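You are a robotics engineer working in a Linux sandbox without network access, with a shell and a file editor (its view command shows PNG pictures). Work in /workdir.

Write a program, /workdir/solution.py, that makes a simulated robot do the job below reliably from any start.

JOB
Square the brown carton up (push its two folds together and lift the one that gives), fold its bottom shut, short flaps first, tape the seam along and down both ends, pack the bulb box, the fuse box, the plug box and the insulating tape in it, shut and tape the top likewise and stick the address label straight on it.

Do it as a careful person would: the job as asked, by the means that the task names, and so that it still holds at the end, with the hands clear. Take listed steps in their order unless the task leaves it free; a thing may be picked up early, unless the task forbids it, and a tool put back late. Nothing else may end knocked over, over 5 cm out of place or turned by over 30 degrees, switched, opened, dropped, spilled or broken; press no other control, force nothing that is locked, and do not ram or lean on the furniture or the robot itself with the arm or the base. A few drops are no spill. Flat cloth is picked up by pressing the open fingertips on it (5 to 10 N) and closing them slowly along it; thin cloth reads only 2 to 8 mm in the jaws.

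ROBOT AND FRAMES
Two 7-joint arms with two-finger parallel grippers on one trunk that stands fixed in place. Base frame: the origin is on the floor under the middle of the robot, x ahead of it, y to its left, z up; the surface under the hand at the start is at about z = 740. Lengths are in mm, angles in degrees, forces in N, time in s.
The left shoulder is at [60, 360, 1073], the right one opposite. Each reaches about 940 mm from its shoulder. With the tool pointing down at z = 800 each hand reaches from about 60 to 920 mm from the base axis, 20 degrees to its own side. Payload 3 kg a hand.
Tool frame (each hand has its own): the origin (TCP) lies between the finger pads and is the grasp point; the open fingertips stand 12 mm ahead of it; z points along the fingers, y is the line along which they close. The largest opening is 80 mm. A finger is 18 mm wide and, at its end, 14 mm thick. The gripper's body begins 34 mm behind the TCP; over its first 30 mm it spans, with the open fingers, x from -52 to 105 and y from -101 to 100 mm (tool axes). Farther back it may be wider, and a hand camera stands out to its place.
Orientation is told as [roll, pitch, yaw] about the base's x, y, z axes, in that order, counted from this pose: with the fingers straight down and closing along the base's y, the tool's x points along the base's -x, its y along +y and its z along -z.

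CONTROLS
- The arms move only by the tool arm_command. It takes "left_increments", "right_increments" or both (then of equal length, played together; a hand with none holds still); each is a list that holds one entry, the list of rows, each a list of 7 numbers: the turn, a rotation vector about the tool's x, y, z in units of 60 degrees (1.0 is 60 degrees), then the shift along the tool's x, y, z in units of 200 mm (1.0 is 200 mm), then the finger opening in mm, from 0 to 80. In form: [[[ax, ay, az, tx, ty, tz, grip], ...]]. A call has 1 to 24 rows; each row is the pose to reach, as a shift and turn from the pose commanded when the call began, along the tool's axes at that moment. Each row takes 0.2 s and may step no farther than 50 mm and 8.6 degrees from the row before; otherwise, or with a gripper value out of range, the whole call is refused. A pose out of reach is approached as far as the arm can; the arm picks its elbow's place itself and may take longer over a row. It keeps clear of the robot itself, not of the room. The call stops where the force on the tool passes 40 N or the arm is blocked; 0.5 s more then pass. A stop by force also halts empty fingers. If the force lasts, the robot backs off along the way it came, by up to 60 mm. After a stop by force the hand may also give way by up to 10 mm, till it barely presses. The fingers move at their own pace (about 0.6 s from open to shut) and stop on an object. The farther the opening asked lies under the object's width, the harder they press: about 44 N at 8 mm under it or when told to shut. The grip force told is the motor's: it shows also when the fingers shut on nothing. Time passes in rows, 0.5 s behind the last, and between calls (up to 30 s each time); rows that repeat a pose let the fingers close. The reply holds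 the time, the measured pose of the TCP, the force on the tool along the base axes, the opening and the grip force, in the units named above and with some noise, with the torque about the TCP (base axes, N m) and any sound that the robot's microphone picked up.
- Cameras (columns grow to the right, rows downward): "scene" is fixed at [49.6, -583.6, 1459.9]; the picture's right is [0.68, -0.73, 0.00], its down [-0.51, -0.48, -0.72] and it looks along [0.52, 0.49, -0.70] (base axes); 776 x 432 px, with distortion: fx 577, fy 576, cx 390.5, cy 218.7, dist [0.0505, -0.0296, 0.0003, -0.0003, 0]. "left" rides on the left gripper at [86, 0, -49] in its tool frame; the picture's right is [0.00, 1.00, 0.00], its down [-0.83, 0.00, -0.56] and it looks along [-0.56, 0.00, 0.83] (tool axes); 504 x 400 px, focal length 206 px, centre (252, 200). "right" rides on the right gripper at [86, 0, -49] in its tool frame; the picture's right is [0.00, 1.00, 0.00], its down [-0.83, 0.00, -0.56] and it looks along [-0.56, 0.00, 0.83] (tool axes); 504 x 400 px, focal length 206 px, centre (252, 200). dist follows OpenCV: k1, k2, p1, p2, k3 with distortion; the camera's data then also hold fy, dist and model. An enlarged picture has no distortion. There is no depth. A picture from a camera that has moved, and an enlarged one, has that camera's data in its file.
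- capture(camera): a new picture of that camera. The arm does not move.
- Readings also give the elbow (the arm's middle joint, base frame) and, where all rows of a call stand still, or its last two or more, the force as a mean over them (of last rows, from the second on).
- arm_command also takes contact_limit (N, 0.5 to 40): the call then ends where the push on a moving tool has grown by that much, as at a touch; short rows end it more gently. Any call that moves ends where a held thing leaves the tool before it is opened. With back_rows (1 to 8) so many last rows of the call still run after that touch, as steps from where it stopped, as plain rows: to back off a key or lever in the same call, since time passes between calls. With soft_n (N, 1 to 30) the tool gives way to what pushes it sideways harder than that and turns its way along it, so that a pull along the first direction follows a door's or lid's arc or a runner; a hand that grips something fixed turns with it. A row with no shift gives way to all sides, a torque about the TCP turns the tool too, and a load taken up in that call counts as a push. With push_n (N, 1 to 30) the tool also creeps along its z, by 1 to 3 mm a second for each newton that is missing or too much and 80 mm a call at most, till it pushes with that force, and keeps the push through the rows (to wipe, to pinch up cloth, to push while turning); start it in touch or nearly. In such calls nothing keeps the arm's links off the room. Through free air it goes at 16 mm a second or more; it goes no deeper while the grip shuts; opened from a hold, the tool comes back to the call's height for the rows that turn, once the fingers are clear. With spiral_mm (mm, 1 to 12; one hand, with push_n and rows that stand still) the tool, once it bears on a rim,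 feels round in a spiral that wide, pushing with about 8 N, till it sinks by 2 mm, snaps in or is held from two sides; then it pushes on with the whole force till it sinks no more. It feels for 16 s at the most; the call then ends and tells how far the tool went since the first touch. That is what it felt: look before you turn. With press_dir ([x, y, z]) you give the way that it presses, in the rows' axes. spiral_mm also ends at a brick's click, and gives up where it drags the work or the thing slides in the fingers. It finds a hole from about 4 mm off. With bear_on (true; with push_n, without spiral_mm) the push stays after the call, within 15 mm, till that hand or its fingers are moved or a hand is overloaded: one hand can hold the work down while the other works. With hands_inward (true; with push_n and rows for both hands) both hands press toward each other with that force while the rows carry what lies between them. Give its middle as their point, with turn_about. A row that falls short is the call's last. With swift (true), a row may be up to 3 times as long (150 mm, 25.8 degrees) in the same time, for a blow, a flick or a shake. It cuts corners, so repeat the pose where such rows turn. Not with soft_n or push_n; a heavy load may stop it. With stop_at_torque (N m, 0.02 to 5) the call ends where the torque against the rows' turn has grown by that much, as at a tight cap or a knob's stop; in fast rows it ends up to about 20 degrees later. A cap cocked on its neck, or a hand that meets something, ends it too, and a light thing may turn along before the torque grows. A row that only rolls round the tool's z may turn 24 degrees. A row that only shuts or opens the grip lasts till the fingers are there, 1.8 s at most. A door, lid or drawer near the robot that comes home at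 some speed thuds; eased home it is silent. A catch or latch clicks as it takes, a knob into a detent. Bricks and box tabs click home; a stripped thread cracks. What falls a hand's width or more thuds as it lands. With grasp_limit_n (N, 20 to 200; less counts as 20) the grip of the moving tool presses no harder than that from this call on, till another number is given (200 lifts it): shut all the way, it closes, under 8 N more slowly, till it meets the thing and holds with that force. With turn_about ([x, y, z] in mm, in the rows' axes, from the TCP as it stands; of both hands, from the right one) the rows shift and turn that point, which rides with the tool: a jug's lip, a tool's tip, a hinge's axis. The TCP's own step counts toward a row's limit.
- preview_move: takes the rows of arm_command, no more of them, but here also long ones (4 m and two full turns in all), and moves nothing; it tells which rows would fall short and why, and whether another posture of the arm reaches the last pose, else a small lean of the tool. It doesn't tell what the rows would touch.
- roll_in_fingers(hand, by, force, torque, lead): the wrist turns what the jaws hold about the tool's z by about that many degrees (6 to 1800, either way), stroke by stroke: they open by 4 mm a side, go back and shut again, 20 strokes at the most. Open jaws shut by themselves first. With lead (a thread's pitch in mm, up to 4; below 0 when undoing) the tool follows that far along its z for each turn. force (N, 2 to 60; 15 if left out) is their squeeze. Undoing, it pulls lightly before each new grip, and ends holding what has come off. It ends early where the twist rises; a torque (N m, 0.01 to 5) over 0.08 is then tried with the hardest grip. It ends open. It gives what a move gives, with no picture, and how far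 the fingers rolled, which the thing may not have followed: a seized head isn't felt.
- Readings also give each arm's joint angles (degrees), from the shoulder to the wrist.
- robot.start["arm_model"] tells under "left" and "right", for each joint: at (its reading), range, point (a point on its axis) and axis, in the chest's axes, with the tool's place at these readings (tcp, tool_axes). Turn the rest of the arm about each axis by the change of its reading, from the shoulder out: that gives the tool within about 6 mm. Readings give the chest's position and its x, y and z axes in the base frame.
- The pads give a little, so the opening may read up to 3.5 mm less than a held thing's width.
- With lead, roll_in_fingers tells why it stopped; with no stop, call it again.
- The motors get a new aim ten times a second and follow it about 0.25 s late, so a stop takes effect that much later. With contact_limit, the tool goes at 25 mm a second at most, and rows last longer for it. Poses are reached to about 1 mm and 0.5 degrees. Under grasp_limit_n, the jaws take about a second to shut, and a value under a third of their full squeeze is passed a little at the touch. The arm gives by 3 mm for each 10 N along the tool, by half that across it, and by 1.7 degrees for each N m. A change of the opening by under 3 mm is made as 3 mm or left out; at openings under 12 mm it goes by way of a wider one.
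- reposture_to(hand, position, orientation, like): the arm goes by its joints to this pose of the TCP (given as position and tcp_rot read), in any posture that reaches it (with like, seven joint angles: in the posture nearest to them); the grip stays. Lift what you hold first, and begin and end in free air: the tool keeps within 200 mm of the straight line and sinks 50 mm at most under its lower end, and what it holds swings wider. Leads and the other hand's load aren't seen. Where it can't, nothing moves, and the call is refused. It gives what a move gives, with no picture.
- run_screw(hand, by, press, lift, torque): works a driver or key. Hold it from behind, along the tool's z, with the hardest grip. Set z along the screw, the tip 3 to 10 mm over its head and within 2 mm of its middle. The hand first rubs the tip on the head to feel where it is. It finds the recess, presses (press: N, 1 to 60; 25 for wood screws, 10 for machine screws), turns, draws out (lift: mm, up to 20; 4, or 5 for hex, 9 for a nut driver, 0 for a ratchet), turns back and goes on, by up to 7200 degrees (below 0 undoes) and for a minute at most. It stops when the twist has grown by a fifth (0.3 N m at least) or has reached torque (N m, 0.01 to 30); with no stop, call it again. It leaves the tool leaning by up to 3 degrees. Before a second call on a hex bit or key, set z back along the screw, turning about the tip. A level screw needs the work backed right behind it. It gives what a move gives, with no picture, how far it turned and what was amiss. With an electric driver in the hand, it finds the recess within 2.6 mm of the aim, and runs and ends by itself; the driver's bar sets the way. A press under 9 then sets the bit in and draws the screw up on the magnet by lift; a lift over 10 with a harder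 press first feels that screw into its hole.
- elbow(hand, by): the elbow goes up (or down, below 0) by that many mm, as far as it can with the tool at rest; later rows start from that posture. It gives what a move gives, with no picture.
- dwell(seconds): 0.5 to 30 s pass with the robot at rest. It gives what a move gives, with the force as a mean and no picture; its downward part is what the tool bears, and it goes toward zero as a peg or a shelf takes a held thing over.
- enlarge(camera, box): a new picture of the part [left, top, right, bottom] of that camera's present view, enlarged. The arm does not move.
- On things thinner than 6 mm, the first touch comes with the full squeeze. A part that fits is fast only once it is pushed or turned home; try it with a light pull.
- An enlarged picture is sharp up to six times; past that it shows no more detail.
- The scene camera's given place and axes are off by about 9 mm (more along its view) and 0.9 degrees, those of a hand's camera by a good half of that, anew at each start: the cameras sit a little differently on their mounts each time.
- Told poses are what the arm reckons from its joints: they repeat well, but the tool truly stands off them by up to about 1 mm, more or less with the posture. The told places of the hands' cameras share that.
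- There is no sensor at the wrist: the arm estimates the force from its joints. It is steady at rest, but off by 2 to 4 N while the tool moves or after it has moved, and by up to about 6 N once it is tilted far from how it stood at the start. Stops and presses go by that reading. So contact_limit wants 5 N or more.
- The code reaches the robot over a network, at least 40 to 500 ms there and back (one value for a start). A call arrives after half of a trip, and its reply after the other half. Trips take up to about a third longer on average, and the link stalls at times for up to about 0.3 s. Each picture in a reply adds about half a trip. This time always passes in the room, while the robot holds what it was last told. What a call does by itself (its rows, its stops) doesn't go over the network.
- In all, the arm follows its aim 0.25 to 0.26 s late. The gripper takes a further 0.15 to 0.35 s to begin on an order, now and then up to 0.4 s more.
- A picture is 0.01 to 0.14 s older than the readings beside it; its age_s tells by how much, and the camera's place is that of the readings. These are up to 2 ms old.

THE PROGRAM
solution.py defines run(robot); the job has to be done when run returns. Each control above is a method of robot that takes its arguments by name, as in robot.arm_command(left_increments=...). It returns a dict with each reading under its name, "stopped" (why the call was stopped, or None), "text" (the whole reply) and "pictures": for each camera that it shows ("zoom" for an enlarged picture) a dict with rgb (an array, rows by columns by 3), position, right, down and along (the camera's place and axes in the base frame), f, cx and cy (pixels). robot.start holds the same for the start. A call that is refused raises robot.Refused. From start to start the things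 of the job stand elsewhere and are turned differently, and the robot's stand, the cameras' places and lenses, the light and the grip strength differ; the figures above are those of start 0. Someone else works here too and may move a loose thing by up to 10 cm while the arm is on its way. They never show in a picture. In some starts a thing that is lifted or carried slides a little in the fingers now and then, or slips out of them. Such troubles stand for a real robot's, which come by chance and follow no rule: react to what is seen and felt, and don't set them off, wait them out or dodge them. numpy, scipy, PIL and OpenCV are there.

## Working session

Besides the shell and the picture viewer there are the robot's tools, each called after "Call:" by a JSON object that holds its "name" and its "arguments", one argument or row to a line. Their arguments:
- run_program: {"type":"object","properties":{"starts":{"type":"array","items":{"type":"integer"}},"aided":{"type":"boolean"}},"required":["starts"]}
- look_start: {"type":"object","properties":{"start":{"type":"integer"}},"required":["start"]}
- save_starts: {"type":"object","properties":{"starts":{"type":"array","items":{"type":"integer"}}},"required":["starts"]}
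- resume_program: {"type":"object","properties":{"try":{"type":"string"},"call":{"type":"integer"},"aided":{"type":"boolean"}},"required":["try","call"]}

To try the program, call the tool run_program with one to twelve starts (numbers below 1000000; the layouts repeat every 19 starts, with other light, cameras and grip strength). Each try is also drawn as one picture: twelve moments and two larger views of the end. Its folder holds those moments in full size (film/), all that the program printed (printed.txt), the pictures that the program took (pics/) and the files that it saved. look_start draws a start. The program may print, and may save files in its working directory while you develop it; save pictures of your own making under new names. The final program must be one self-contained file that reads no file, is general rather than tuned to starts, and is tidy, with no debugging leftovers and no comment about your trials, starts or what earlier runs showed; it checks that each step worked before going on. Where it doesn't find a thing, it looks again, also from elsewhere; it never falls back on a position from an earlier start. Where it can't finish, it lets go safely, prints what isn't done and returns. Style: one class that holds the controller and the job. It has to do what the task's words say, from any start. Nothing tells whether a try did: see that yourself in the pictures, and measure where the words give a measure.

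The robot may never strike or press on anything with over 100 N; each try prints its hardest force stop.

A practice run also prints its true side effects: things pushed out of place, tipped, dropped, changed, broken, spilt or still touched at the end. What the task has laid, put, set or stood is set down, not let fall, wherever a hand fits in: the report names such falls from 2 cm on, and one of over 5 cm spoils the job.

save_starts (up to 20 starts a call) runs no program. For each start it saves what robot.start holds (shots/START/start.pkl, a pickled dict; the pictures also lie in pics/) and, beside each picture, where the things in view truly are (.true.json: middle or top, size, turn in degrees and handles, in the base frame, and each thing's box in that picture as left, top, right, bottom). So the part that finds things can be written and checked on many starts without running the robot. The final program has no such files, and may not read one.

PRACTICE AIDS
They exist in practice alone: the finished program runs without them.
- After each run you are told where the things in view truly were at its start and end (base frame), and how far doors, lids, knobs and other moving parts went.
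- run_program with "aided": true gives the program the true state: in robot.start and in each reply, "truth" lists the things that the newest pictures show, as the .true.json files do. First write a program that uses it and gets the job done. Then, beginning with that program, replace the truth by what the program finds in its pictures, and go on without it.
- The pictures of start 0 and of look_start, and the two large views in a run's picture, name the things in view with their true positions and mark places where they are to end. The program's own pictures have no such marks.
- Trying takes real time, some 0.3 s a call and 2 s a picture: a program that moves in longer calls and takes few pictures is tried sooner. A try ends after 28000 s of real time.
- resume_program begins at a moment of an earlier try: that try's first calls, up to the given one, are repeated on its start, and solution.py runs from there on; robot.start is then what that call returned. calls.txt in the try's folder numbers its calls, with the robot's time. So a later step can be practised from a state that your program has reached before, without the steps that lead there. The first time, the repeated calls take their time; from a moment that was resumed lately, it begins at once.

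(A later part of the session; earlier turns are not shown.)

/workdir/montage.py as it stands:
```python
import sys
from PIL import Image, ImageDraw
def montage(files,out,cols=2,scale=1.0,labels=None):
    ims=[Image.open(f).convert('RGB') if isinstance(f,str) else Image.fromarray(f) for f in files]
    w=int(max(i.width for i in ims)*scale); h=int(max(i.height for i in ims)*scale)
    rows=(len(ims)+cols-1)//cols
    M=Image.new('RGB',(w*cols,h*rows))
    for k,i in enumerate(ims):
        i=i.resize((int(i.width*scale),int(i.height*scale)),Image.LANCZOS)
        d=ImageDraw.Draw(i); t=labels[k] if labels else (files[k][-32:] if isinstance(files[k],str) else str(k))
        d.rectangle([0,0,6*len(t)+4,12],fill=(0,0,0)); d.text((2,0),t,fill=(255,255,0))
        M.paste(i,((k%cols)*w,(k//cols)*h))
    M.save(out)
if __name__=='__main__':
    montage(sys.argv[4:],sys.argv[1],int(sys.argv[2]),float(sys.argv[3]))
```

```bash
cd /workdir && cat src/a_head.py
```

```text
"""Erects a flat carton, packs it, tapes it and labels it, with two arms.

Lengths are in mm, angles in degrees.  A pose is (position, axes, finger opening).  A place is
(x, y, yaw) on the table.  A solid is (centre, axes, half sizes, colour, number of sides).
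"""
import functools
import itertools
import re

import cv2
import numpy as np
from scipy.spatial.transform import Rotation

TABLE = 740.0
AHEAD, LEFT, UP = np.eye(3)
ORIGIN = np.zeros(3)
FINGERS_DOWN = np.diag([-1.0, 1.0, -1.0])
HANDS = ('left', 'right')
SIDE = {'left': 1, 'right': -1}

# The hand camera in the tool frame: its place, and its right, down and along as columns.
CAMERA_AT = np.array([86.0, 0.0, -49.0])
CAMERA_AXES = np.array([[0.0, -0.8269, -0.5623], [1.0, 0.0, 0.0], [0.0, -0.5623, 0.8269]])

# Mean and spread of log(red / green) and log(blue / green).
COLOURS = {
    'kraft': (0.21, -0.40, 0.11, 0.14), 'wood': (0.60, -0.60, 0.14, 0.35),
    'white': (0.01, -0.07, 0.08, 0.08), 'slate': (-0.12, 0.10, 0.14, 0.16),
    'yellow': (0.15, -1.05, 0.12, 0.35), 'red': (0.88, -0.15, 0.35, 0.13),
    'blue': (-0.45, 0.40, 0.22, 0.18), 'green': (-0.62, -0.60, 0.30, 0.25),
    'orange': (0.43, -0.85, 0.10, 0.25),
}

# The carton: inner half sizes, card thickness, half heights of the walls, lengths of the flaps.
HALF_LENGTH, HALF_WIDTH, CARD = 110.0, 75.0, 3.5
LONG_WALL, SHORT_WALL, LONG_FLAP, SHORT_FLAP = 50.5, 46.5, 75.0, 77.0
MIDDLE_LEVEL = {'lying': TABLE + HALF_WIDTH + CARD, 'inverted': TABLE + LONG_WALL + LONG_FLAP,
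                'on end': TABLE + HALF_LENGTH + CARD, 'upright': TABLE + LONG_WALL + CARD / 2}
OPEN, SPREAD, SPRUNG, SHUT = (0, 0, 0, 0), (-52, 0, -52, 0), (51, 90, 51, 90), (90, 90, 90, 90)

# Size and colour of what is packed.
GOODS = {
    'bulb box': ((85, 40, 40), 'yellow'), 'fuse box': ((66, 42, 24), 'red'),
    'plug box': ((60, 52, 40), 'blue'), 'insulating tape': ((54, 54, 19), 'green'),
}
# Where each goes in the carton: how far left of its middle, on what, and how long it may lie across.
SLOTS = {'bulb box': (-29, None, 85), 'fuse box': (-32, 'bulb box', 66),
         'plug box': (45, None, 54), 'insulating tape': (42, 'plug box', 54)}
LABEL_LEVEL, LABEL_ASIDE = TABLE + 75, 36.0

# The tape gun, in the frame of a hand that comes square on its handle: its roller, and spheres (x, y, z, radius)
# that fill it.  Its seat is how it lies in the jaws: shifted along x and z, and pitched.  It is taken at the
# pitch to which its weight would turn it.
GUN_SEAT = np.array([22.8, -7.0, 17.3])
ROLLER, ROLLER_RADIUS, HANDLE = np.array([-194.2, -36.5, 0.0]), 12.0, 22.0
ROLLER_OUT = HALF_LENGTH + CARD + ROLLER_RADIUS
GUN_SPHERES = np.array([(-91, 27, 0, 56), (-160, -15, 0, 28), (-188, -32, 0, 20), (45, 0, 0, 18), (88, 0, 0, 18)])

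# A comfortable posture, the spread of the postures that are tried, and where an idle hand waits.
EASY_POSTURE = np.array([0.0, -10, 0, 125, 0, 65, -20])
POSTURE_SPREAD = np.array([45.0, 30, 45, 15, 85, 30, 70])
PARKED = {hand: (np.array([330.0, 560 * SIDE[hand], 1130]), FINGERS_DOWN, 80) for hand in HANDS}
ARM, UPPER_ARM, FOREARM, WRIST, WRIST_AND_HAND = np.s_[:11, :6, 6:13, 10:11, 11:]
TRUNK = (np.array([[0.0, 0, 900]]), np.array([150.0]))
NO_LOAD = np.zeros((0, 4))
NO_GO = 100


def vec(*values):
    return np.array(values, float)


def unit(v):
    return v / np.linalg.norm(v)


def sin(deg):
    return np.sin(np.radians(deg))


def cos(deg):
    return np.cos(np.radians(deg))


def wrap(deg, period=360):
    return (deg + period / 2) % period - period / 2


def heading(deg):
    return vec(cos(deg), sin(deg), 0)


def about(axis, deg):
    return Rotation.from_rotvec(np.radians(deg) * np.asarray(axis, float)).as_matrix()


def yawed(deg):
    return np.array([[cos(deg), -sin(deg), 0], [sin(deg), cos(deg), 0], [0, 0, 1]])


def axes_from(z, y):
    return np.column_stack([np.cross(y, z), y, z])


def roll_pitch_yaw(turn):
    yaw = np.degrees(np.arctan2(turn[1, 0], turn[0, 0]))
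    rest = yawed(-yaw) @ turn
    return np.r_[np.degrees(np.arctan2((-rest[1, 2], -rest[2, 0]), (rest[1, 1], rest[0, 0]))), yaw]


def angle_between(first, second):
    return np.degrees(np.arccos(np.clip((np.sum(first * second) - 1) / 2, -1, 1)))


def solid(centre, half, axes=np.eye(3), colour=None, sides=4):
    return vec(*centre), axes, vec(*half), colour, sides


def moved(solids, origin, axes):
    return [(origin + axes @ c, axes @ a, *rest) for c, a, *rest in solids]


def placed(solids, place):
    return moved(solids, vec(place[0], place[1], TABLE), yawed(place[2]))


def laid_out(points, places):
    """Points round the origin, set on the table at each of many places."""
    x, y, z = points.T
    c, s = cos(places[..., 2:]), sin(places[..., 2:])
    return np.stack([places[..., :1] + c * x - s * y, places[..., 1:2] + s * x + c * y, TABLE + z + 0 * c], -1)


def stacked(solids):
    return (np.array([s[i] for s in solids]) for i in range(3))


def carton_shape(stance, skew=0.0, flaps=OPEN):
    """The carton's panels over the origin.  The flaps (long, short, long, short) are the upper
    ones, as angles from open toward shut.  Its length runs along x unless it stands on end."""
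    width = HALF_WIDTH * vec(sin(skew), cos(skew), 0)
    length = vec(HALF_LENGTH, 0, 0)
    corners = [-length - width, length - width, length + width, width - length]
    lower = 90 if stance in ('on end', 'upright') else 0
    panels = []
    for i in range(4):
        start, end = corners[i], corners[(i + 1) % 4]
        along, half = unit(end - start), np.linalg.norm(end - start) / 2
        inward = np.cross(UP, along)
        middle = (start + end) / 2 - inward * CARD / 2
        hinge, flap = (SHORT_WALL, SHORT_FLAP) if i % 2 else (LONG_WALL, LONG_FLAP)
        panels.append(solid(middle, (half, CARD / 2, hinge), axes_from(UP, inward), 'kraft'))
        for way, angle in ((1, flaps[i]), (-1, lower)):
            tip = way * UP * cos(angle) + inward * sin(angle)
            panels.append(solid(middle + way * hinge * UP + tip * flap / 2, (half - 2, CARD / 2, flap / 2),
                                axes_from(tip, np.cross(tip, along)), 'kraft'))
    if stance == 'lying':
        return moved(panels, UP * (width[1] + CARD), about(AHEAD, 90))
    return moved(panels, UP * (MIDDLE_LEVEL[stance] - TABLE), about(LEFT, -90 if stance == 'on end' else 0))


def goods_shape(name, size):
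    return [solid(UP * size[2] / 2, vec(*size) / 2, colour=GOODS[name][1], sides=24 if 'tape' in name else 4)]


def gun_shape(roll=0):
    """The tape gun, from a spot on its handle.  It lies on its plate, or is rolled by 180 or by 90 either way."""
    nose = solid((175, -22 * cos(roll), 29), (34, 24, 29))
    if roll == 0:
        return [solid((-33, 0, 29), (64, 9, 15), colour='red'),
                solid((90, 24.5, 27.5), (53, 53, 25), colour='orange', sides=24),
                solid((90, 24.5, 52.8), (38, 38, 0.2), colour='red', sides=24), nose]
    if roll == 180:
        return [solid((-42, 0, 21), (55, 9, 15), colour='red'),
                solid((90, -24.5, 26), (53, 53, 25), colour='orange', sides=24),
                solid((80, -10, 54), (67, 33, 1)), nose]
    slope = about(LEFT, -7.3 if roll > 0 else -20)
    return moved([solid((64, 0, 11), (64, 15, 9), colour='red'),
                  solid((187, 0, 11 + 24.5 * sin(roll)), (53, 53, 25), about(AHEAD, 90), 'orange', 24),
                  solid((272, 0, 11 - 22 * sin(roll)), (34, 29, 24))], -97 * AHEAD, slope)


def held_gun_shape(seat):
    """The tape gun in the tool frame."""
    axes = about(LEFT, seat[2]) @ FINGERS_DOWN
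    return moved(gun_shape(), vec(seat[0], 0, seat[1]) - 29 * axes[:, 2], axes)


def label_shape():
    """The label, its length along x, and the feeder under it."""
    return [solid((0, 0, LABEL_LEVEL - TABLE), (57, 38, 0.2), colour='white'),
            solid((26, 0, 37), (59, 60, 37))]


def ways_to_lie(name):
    """How a loose thing can lie, the usual way first: a size with the height last, or the gun's roll."""
    if name not in GOODS:
        return [0, 180, 90, -90] if name == 'tape gun' else [None]
    size = GOODS[name][0]
    others = {other for other in itertools.permutations(size) if other[0] >= other[1]} - {size}
    return [size] + sorted(others) * name.endswith('box')


def leaflet_shape():
    """The standing leaflet, from the middle of its foot; it leans toward x."""
    lean = about(LEFT, 28.5)
    return [solid(lean @ vec(1, 0, 151), (1, 210.5, 151), lean, 'white')]


# What stands beside and behind the leaflet is kept clear of as a whole.
BACK_OF_DESK = [solid((260, 610, 160), (300, 400, 160)), solid((290, -610, 45), (300, 400, 45)),
                solid((330, 0, 400), (100, 1000, 400))]


def prism(sides):
    """Corners, and normals of the side faces, of a prism of half size one."""
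    turns = np.arange(sides) * 360 / sides
    radius = 2 ** 0.5 if sides == 4 else 1
    corners = radius * np.column_stack([cos(turns - 180 / sides), sin(turns - 180 / sides)])
    return corners, np.column_stack([cos(turns), sin(turns)])


def ray_depths(eye, points, solids):
    """Where the ray to each point enters each solid, as a share of the way; inf where it misses."""
    centres, axes, halves = stacked(solids)
    halves = halves * np.array([[1, 1, 1] if s[4] == 4 else [0.85, 0.85, 1] for s in solids])
    origin = np.einsum('sji,sj->si', axes, eye - centres)
    way = np.einsum('sji,nj->nsi', axes, points - eye) + 1e-9
    one, two = (-halves - origin) / way, (halves - origin) / way
    enter, leave = np.minimum(one, two).max(-1), np.maximum(one, two).min(-1)
    return np.where((enter < leave) & (leave > 0), enter, np.inf)


def gaps(points, solids):
    """Distance of each point from the nearest solid."""
    least = np.full(points.shape[:-1], np.inf)
    for centre, axes, half, _, sides in solids:
        local = (points - centre) @ axes
        out = np.abs(local) - half
        if sides > 4:
            out = np.stack([np.hypot(local[..., 0], local[..., 1]) - half[0], out[..., 2]], -1)
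        outside = np.maximum(out, 0)
        least = np.minimum(least, np.sqrt((outside * outside).sum(-1)) + np.minimum(out.max(-1), 0))
    return least


def corners_of(solids):
    signs = np.array(list(itertools.product((-1, 1), repeat=3)))
    return np.vstack([centre + signs * half @ axes.T for centre, axes, half, _, _ in solids])


def bounds(solids):
    low, high = corners_of(solids).min(0), corners_of(solids).max(0)
    return solid((low + high) / 2, (high - low) / 2)


def hand_spheres(opening):
    """Spheres (x, y, z, radius) that fill the hand, its camera and its wrist, in the tool frame."""
    spheres = [(-42, 0, -62, 22), (92, 0, -66, 21), (55, 0, -82, 10), (0, 0, -130, 48), (0, 0, -185, 52),
               (0, 0, -240, 52)]
    spheres += [(0, y, z, 21) for y in np.linspace(-84, 84, 7) for z in (-55, -82)]
    for k in (-1, 1):
        spheres += [(0, k * (opening / 2 + 5), 3, 10), (0, k * (opening / 2 + 14), -22, 12),
                    (0, k * 92, -46, 15), (0, k * 70, -130, 26)]
    return np.array(spheres)


def hand_points(opening):
    """Points on the edges of the hand's body, its block, its camera and its fingers, in the tool frame."""
    boxes = [((-20, -104, -100), (20, 104, -34)), ((-55, -17, -80), (-31, 17, -44)), ((74, -14, -82), (111, 14, -49)),
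             ((-44, -30, -200), (44, 30, -110))]
    for k in (-1, 1):
        boxes += [((-9, k * opening / 2, -8), (9, k * (opening / 2 + 13), 12)),
                  ((-10, k * opening / 2, -34), (10, k * (opening / 2 + 24), -22))]
    return np.array([point for low, high in boxes for point in itertools.product(
        *(np.linspace(a, b, int(abs(b - a) / 25) + 2) for a, b in zip(low, high)))])


def penalty(value, good, bad):
    """Nothing while a value is on the good side, 10 at the bad mark, and very much beyond that."""
    share = np.maximum((good - value) / (good - bad), 0)
    return 10 * np.minimum(share, 3) ** 2 + 100 * (share > 1)


def rows_between(start, leg, step, turn):
    """Steps of the hands from their poses through those of a leg, all hands in time."""
    paths = {hand: leg[hand] for hand in HANDS if hand in leg}
    rows, last = {hand: [] for hand in paths}, dict(start)
    for i in range(max(len(path) for path in paths.values())):
        goals = {hand: path[min(i, len(path) - 1)] for hand, path in paths.items()}
        count = int(max(max(np.linalg.norm(goal[0] - last[hand][0]) / step,
                            angle_between(goal[1], last[hand][1]) / turn) for hand, goal in goals.items()) + 0.999)
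        for hand, (position, axes, opening) in goals.items():
            swing = Rotation.from_matrix(last[hand][1].T @ axes).as_rotvec()
            rows[hand] += [(last[hand][0] + share * (position - last[hand][0]),
                            last[hand][1] @ Rotation.from_rotvec(share * swing).as_matrix(), opening)
                           for share in np.linspace(0, 1, max(count, 1) + 1)[1:]]
        last.update(goals)
    return rows


def increment(start, pose):
    """A row of arm_command."""
    turn = np.degrees(Rotation.from_matrix(start[1].T @ pose[1]).as_rotvec())
    return np.r_[turn / 60, (pose[0] - start[0]) @ start[1] / 200, pose[2]].tolist()


def pose_at(pose, place):
    """A pose that was laid out round the origin, for a place."""
    return vec(place[0], place[1], 0) + yawed(place[2]) @ pose[0], yawed(place[2]) @ pose[1], pose[2]


def at_place(legs, place):
    return [{key: [pose_at(pose, place) for pose in value] if key in HANDS else value for key, value in leg.items()}
            for leg in legs]


def touching(point, axes, spot, opening):
    """The pose that brings a spot of the tool frame to a point."""
    return point - axes @ spot, axes, opening


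def shifted(pose, shift, opening=None):
    return pose[0] + shift, pose[1], pose[2] if opening is None else opening


def leaning(hand, lean):
    """Fingers down and closing along y, with the hand leaning out to its own side."""
    return about(AHEAD, -SIDE[hand] * lean) @ FINGERS_DOWN


def both(pose_of, rows, **pace):
    """A leg in which both hands go through pose_of(hand, *row)."""
    return dict({hand: [pose_of(hand, *row) for row in rows] for hand in HANDS}, **pace)


class Packer:
    """The controller of both arms and their cameras, and the job."""
```

```bash
cd /workdir && ls runs/090_start52/pics | grep png | awk -F_ '$1>=440 && $1<=520' | tr '\n' ' '; grep -a -n "capture\|enlarge" runs/090_start52/log.txt | sed -n '40,62p' | cut -c1-120; cat runs/090_start52/printed.txt | tail -5; cat src/c2_find.py
```

```text
441_zoom.png 449_left.png 450_zoom.png 453_zoom.png 462_left.png 463_zoom.png 466_zoom.png 474_left.png 475_zoom.png 478_zoom.png 486_left.png 487_zoom.png 490_zoom.png 498_left.png 499_zoom.png 503_zoom.png 511_left.png 512_zoom.png 515_zoom.png 299:271 enlarge t0 {'camera': 'left'} 
300:272 enlarge t0 {'camera': 'right'} 
305:276 enlarge t0 {'camera': 'left'} 
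311:281 enlarge t0 {'camera': 'right'} 
334:300 enlarge t0 {'camera': 'left'} 
335:301 enlarge t0 {'camera': 'right'} 
355:318 enlarge t0 {'camera': 'left'} 
356:319 enlarge t0 {'camera': 'right'} 
368:329 enlarge t0 {'camera': 'left'} 
369:330 enlarge t0 {'camera': 'right'} 
377:336 enlarge t0 {'camera': 'right'} 
389:347 capture t0 {'camera': 'right'} 
398:354 enlarge t0 {'camera': 'right'} 
415:370 capture t0 {'camera': 'right'} 
422:375 enlarge t0 {'camera': 'left'} 
433:383 capture t0 {'camera': 'left'} 
434:384 enlarge t0 {'camera': 'left'} 
439:387 enlarge t0 {'camera': 'left'} 
450:395 capture t0 {'camera': 'left'} 
451:396 enlarge t0 {'camera': 'left'} 
456:399 enlarge t0 {'camera': 'left'} 
467:407 capture t0 {'camera': 'left'} 
468:408 enlarge t0 {'camera': 'left'} 
Not done: packing the plug box, packing the insulating tape, raising the flaps, folding the short top flaps, folding the long top flaps, taping the top, sticking the label on, putting the tape gun back.
    # ------------------------------------------------------------------ finding things

    @staticmethod
    def camera_pose(target, distance, azimuth, elevation, roll=0):
        along = heading(azimuth) * cos(elevation) - UP * sin(elevation)
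        axes = axes_from(along, np.cross(along, heading(azimuth + 90))) @ yawed(roll) @ CAMERA_AXES.T
        return touching(vec(*target) - distance * along, axes, CAMERA_AT, 80)

    def face(self, target, distances, azimuths, elevations, hands=HANDS, **still):
        """Brings a camera to bear on a point, in the easiest of the ways given.  Gives its hand."""
        options = []
        for hand, distance, elevation, roll in itertools.product(hands, distances, elevations, (0, 90, -90, 180)):
            legs = [{hand: [self.camera_pose(target * UP, distance, 0, elevation, roll)]}]
            places = [(*target[:2], azimuth) for azimuth in azimuths]
            options += [(cost + 0.005 * abs(roll), hand, at_place(legs, place))
                        for cost, place in zip(self.rate(legs, places, but=())[0], places)]
        options = [(cost + self.cost_of([dict(legs[0], **still)]), hand, legs)
                   for cost, hand, legs in sorted(options, key=lambda option: option[0])[:8]]
        _, hand, legs = min(options, key=lambda option: option[0])
        self.perform([dict(legs[0], **still)])
        return hand

    def look(self, hand, solids=None, margin=45):
        """A view from where the hand is: all of it, or enlarged to the solids and a margin round them."""
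        if solids is None:
            return self.view_from(hand, self.robot.capture(camera=hand)['pictures'][hand], self.opening(hand))
        position, axes = self.pose(hand)
        lens = self.lens[hand]
        centre = vec(lens['cx'], lens['cy'])
        local = (corners_of(solids) - position - axes @ CAMERA_AT) @ axes @ CAMERA_AXES
        around = np.vstack([local + (margin, margin, 0), local - (margin, margin, 0)])
        pixels = np.clip(centre + lens['f'] * around[:, :2] / np.maximum(around[:, 2:], 30), 0, 2 * centre)
        half = centre * np.clip((np.ptp(pixels, axis=0) / (2 * centre)).max(), 0.2, 0.99)
        middle = np.clip((pixels.min(0) + pixels.max(0)) / 2, half + 0.5, 2 * centre - half - 0.5)
        reply = self.robot.enlarge(camera=hand, box=[*(middle - half).tolist(), *(middle + half).tolist()])
        return self.view_from(hand, reply['pictures']['zoom'], self.opening(hand))

    def shape_of(self, name, lie=None):
        if name == 'carton':
            return carton_shape(self.stance, self.skew, self.flaps)
        if name in self.lies:
            lie = self.lies[name] if lie is None else lie
            return goods_shape(name, lie) if name in GOODS else gun_shape(lie)
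        return label_shape() if name == 'label' else leaflet_shape()

    def note(self, name, place):
        """Records where a thing is, and what the arms have to keep clear of there."""
        shape = self.shape_of(name)
        self.places[name] = vec(*place)
        self.things[name] = placed([bounds(shape)] if name == 'carton' else shape, place)
        if name == 'leaflet':
            self.things[name] += placed(BACK_OF_DESK, (*place[:2], 0))

    def survey(self):
        """Looks the desk over with both hands, finds the things and how the cameras sit on their mounts."""
        self.things = {'unknown': [solid((600, 0, 820), (400, 900, 80)), solid((950, 0, 900), (280, 900, 150))]}
        if not self.places:
            self.play([{hand: [(self.aim[hand][0] + vec(-100, 0, 70), FINGERS_DOWN, 80)] for hand in HANDS}])
        tour = [('right', (480, -270, 740), 470, 0, 85), ('right', (520, -520, 760), 420, 10, 85),
                ('right', (650, -270, 780), 460, 55, 56), ('right', (700, -270, 800), 470, 0, 50),
                ('right', (650, -270, 780), 460, -55, 56), ('left', (450, 20, 740), 470, 0, 85),
                ('left', (620, -50, 780), 460, 35, 56), ('left', (700, -120, 800), 470, -30, 50),
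                ('left', (580, -130, 780), 460, -90, 56)]
        spare = [('left', (520, 220, 740), 470, 0, 80), ('right', (560, -100, 740), 470, 30, 75),
                 ('right', (420, -450, 740), 470, -20, 80)]
        views = []
        for stops in (tour, spare):
            for hand, target, *way in stops:
                self.perform([{hand: [self.camera_pose(target, *way)]}])
                views += [self.look(hand), self.look(hand, [solid(target, ORIGIN)], 0.48 * way[0])]
            missing = self.find_things(views)
            if not missing:
                break
        else:
            raise RuntimeError('cannot find the ' + ' or the '.join(missing))
        del self.things['unknown']
        for hand, name in (('right', 'tape gun'), ('left', 'bulb box')):
            target = (self.places[name] + self.places['carton']) / 2 * (1, 1, 0) + TABLE * UP
            self.perform([{hand: [self.camera_pose(target, 240, 0, 75)]}])
            views.append(self.look(hand))
        self.calibrate(views, list(self.places))
        self.desk = self.desk_edge(views[0])
        return True

    def find_things(self, views):
        """Finds the things roughly, sets the cameras right by them, and finds them again.  Gives what is missing."""
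        areas = {'leaflet': ((780, -200, 0), (250, 300), 25, 25), 'tape gun': ((500, -350, 0), (280, 400), 180, 12),
                 'carton': ((500, -150, -90), (280, 400), 90, 25), 'label': ((600, 50, 0), (300, 400), 90, 16)}
        areas.update({name: ((520, 50, 0), (320, 430), 0 if 'tape' in name else 90, 13) for name in GOODS})
        wide = views[::2]
        steep = [view for view in wide if view['axes'][2, 2] < -0.95]
        known = []
        for name, area in areas.items():
            found = self.search(wide if name == 'leaflet' else steep, self.shape_of(name), *area, known, 8)
            self.note(name, max(found, key=lambda hit: hit[0])[1])
            known += placed(self.shape_of(name), self.places[name]) * (name != 'carton')
        self.calibrate(views, ['carton', 'tape gun', 'label', 'bulb box', 'fuse box', 'insulating tape'])
        missing = []
        for name, (_, _, turn, step) in areas.items():
            others = [part for other in areas if other != name
                      for part in placed(self.shape_of(other), self.places[other])]
            reach = {'leaflet': (50, 200), 'tape gun': 200}.get(name, 2 * step)
            _, place = self.locate(views, self.shape_of(name), self.places[name], reach,
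                                   15 if name in ('leaflet', 'carton', 'label') else turn, step, others)
            if place is None:
                missing.append(name)
            else:
                self.note(name, place)
        if 'carton' not in missing:
            self.note('carton', self.short_wall_left(steep, self.places['carton']))
        return missing

    def calibrate(self, views, names):
        """Fits the cameras' mounts and the places of the named things to the views, all together."""
        shapes = [self.shape_of(name) for name in names]

        def build(values):
            solids = [part for shape, place in zip(shapes, values[12:].reshape(-1, 3)) for part in placed(shape, place)]
            return solids, {'left': values[:6], 'right': values[6:12]}

        start = np.concatenate([self.mounts[hand] for hand in HANDS] + [self.places[name] for name in names])
        values = self.fit(views, build, start, [4, 4, 7, 0.4, 0.4, 0.4] * 2 + [15, 15, 8] * len(names),
                          reaches=(16, 12, 8, 5, 3, 3))[0]
        self.mounts = build(values)[1]
        for name, place in zip(names, values[12:].reshape(-1, 3)):
            self.note(name, place)

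    def short_wall_left(self, views, place):
        """The flat carton's place, turned so that its dark slits lie where the shape has them."""
        def darkness(yaw):
            lines = [solid((x, y, 10), ORIGIN) for x in np.arange(-47, -26.0) for y in (-110, -90, -70, 70, 90, 110)]
            points = next(stacked(placed(lines, (*place[:2], yaw))))
            levels = np.array([self.sample(view['rgb'], self.project(view, points)[None])[0].sum(1) for view in views])
            levels = levels.reshape(len(views), -1, 6)
            return np.mean(1 - (levels.min(1) + 1) / (np.median(levels, 1) + 1))

        return vec(*place[:2], wrap(max((place[2], place[2] + 180), key=darkness)))

    def desk_edge(self, view):
        """How far ahead of the robot the desk begins."""
        xs = np.arange(180, 600.0, 3)
        ys = np.linspace(self.places['tape gun'][1], self.places['label'][1], 40)
        points = np.array([[(x, y, TABLE) for x in xs] for y in ys])
        wood = np.nan_to_num(self.sample(self.likeness(view, 'wood'), self.project(view, points))) > 0.3
        runs = cv2.erode(wood.astype(np.uint8), np.ones((1, 5), np.uint8), anchor=(0, 0))
        return np.percentile(xs[runs.argmax(1)][runs.any(1)], 35)

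    def find_near(self, hand, name):
        """Looks for a loose thing from where the hand is.  Gives how far it lies from where it was noted."""
        shape, before = self.shape_of(name), self.places[name]
        turn = {'insulating tape': 0, 'plug box': 90}.get(name, 20)
        view = self.look(hand, placed(shape, before), 30)
        _, place = self.locate([view], shape, before, 14, turn, 7, self.obstacles(name))
        if place is None:
            return np.inf
        self.note(name, place)
        return np.linalg.norm((place - before) * (1, 1, 0.7))

    def find_again(self, name):
        """Looks from above, and then from round about, for a loose thing that is not where it was.  It may have
        come to lie on another side."""
        before = self.places[name]
        self.things.pop(name, None)
        views = []
        for azimuth, elevation, reach in ((0, 85, 170), (-55, 65, 280), (55, 65, 400)):
            hand = self.face(vec(*before[:2], TABLE), (380, 440), azimuth + vec(-20, 0, 20), (elevation,))
            views += [self.look(hand), self.look(hand, [solid((*before[:2], TABLE), ORIGIN)], 220)]
            if name in GOODS and self.find_inside(views, name):
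                self.jumbled = True
                return
            others = self.obstacles('carton') + placed(self.shape_of('carton'), self.places['carton'])
            turn = {'insulating tape': 0, 'tape gun': 180, 'label': 180}.get(name, 90)
            hits = [(*self.locate(views, self.shape_of(name, lie), before, reach, turn, 13, others), lie)
                    for lie in ways_to_lie(name)]
            quality, place, lie = max(hits, key=lambda hit: hit[0] * (1.3 if hit[2] == self.lies.get(name) else 1))
            if quality > 0.2 and (azimuth or (quality > 0.3 and lie == self.lies.get(name))):
                break
        if quality < 0.12:
            self.note(name, before)
            raise RuntimeError('cannot find the ' + name)
        self.lies[name] = lie
        self.note(name, place)

    def find_inside(self, views, name):
        """Whether the views show one of the goods in the open carton.  If so, it counts as packed."""
        x, y, z = np.mgrid[-104:105:4, -70:71:4, :1]
        opening = laid_out(np.column_stack([x.ravel(), y.ravel(), z.ravel() + self.top() - TABLE]),
                           self.places['carton'][None])
        area = 16 * max(np.sum(self.sample(self.likeness(view, GOODS[name][1]), self.project(view, opening)) > 0.5)
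                        for view in views)
        if area > 150:
            self.packed.add(name)
        return area > 150

    def see_carton(self, *outcomes):
        """Looks at the carton from both sides and measures it.  The outcomes say what may have changed."""
        before = dict(stance=self.stance, place=self.places['carton'], skew=self.skew, flaps=self.flaps)
        guesses = [dict(before, **outcome) for outcome in outcomes or ({},)]
        boxes = [placed([bounds(carton_shape(g['stance'], g['skew'], g['flaps']))], g['place'])[0] for g in guesses]
        self.things['carton'] = boxes
        target = boxes[0][0] + 10 * UP
        distance, elevation = (440, 62) if guesses[0]['skew'] > 60 else (400, 55)
        legs = [{'left': [self.camera_pose(target * UP, distance, -62, elevation)],
                 'right': [self.camera_pose(target * UP, distance, 58, elevation)]}]
        places = [(*target[:2], turn) for turn in (0, -15, 15, -30, 30)]
        costs = self.rate(legs, places, but=())[0] + (0, 1, 1, 2, 2)
        for index in costs.argsort()[:3]:
            self.perform(at_place(legs, places[index]))
            fits = []
            for reach, turn in ((30, 10), (140, 45)):
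                shown = [i for i, box in enumerate(boxes) if reach > 100 or np.linalg.norm(box[0] - boxes[0][0]) < 45]
                views = [self.look(hand, [boxes[i] for i in shown], reach + 10) for hand in HANDS]
                fits += [self.measure_carton(views, reach, turn, **guesses[i]) for i in shown]
                quality, state = max(fits, key=lambda fit: fit[0])
                if quality > (0.65 if reach < 100 else 0.52):
                    return self.note_carton(**state)
        raise RuntimeError('cannot find the carton')

    def note_carton(self, stance, place, skew, flaps):
        self.stance, self.skew, self.flaps = stance, skew, vec(*flaps)
        self.note('carton', place)

    def measure_carton(self, views, reach, turn, stance, place, skew, flaps):
        """Fits the carton's place, its skew and its upper flaps to the views.  Gives how well, and these."""
        def build(values):
            return placed(carton_shape(stance, values[3], values[4:]), values[:3]), None

        flat = skew > 80
        spread = (15, 15, 8, 0.01 if flat else 4, *[0.01 if flat or np.allclose(flaps, SHUT, 0, 1) else 10] * 4)
        hits = self.search(views, carton_shape(stance, skew, flaps), place, reach, turn, 12)
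        fits = [self.fit(views, build, [*found, skew, *flaps], spread, self.obstacles('carton'), (14, 9, 5, 3))
                for _, found in [(0, place)] + hits]
        return max(((good.sum() / (seen.sum() + 20), dict(stance=stance, place=v[:3], skew=v[3], flaps=v[4:]))
                    for v, seen, good in fits), key=lambda fit: fit[0], default=(0, None))
```

```bash
cd /workdir && python3 - <<'E'
from PIL import Image
import glob
from montage import montage
import numpy as np
R='runs/090_start52/'
f=[R+'pics/441_zoom.png',R+'pics/449_left.png',R+'pics/450_zoom.png']+sorted(glob.glob(R+'film/*'))[-3:]
print(f)
montage([np.array(Image.open(x).convert('RGB').resize((600,440))) for x in f],'v/a.png',3,1,[x.split('/')[-1] for x in f])
E
```

```text
['runs/090_start52/pics/441_zoom.png', 'runs/090_start52/pics/449_left.png', 'runs/090_start52/pics/450_zoom.png', 'runs/090_start52/film/09_658s.png', 'runs/090_start52/film/10_856s.png', 'runs/090_start52/film/11_1033s.png']
```

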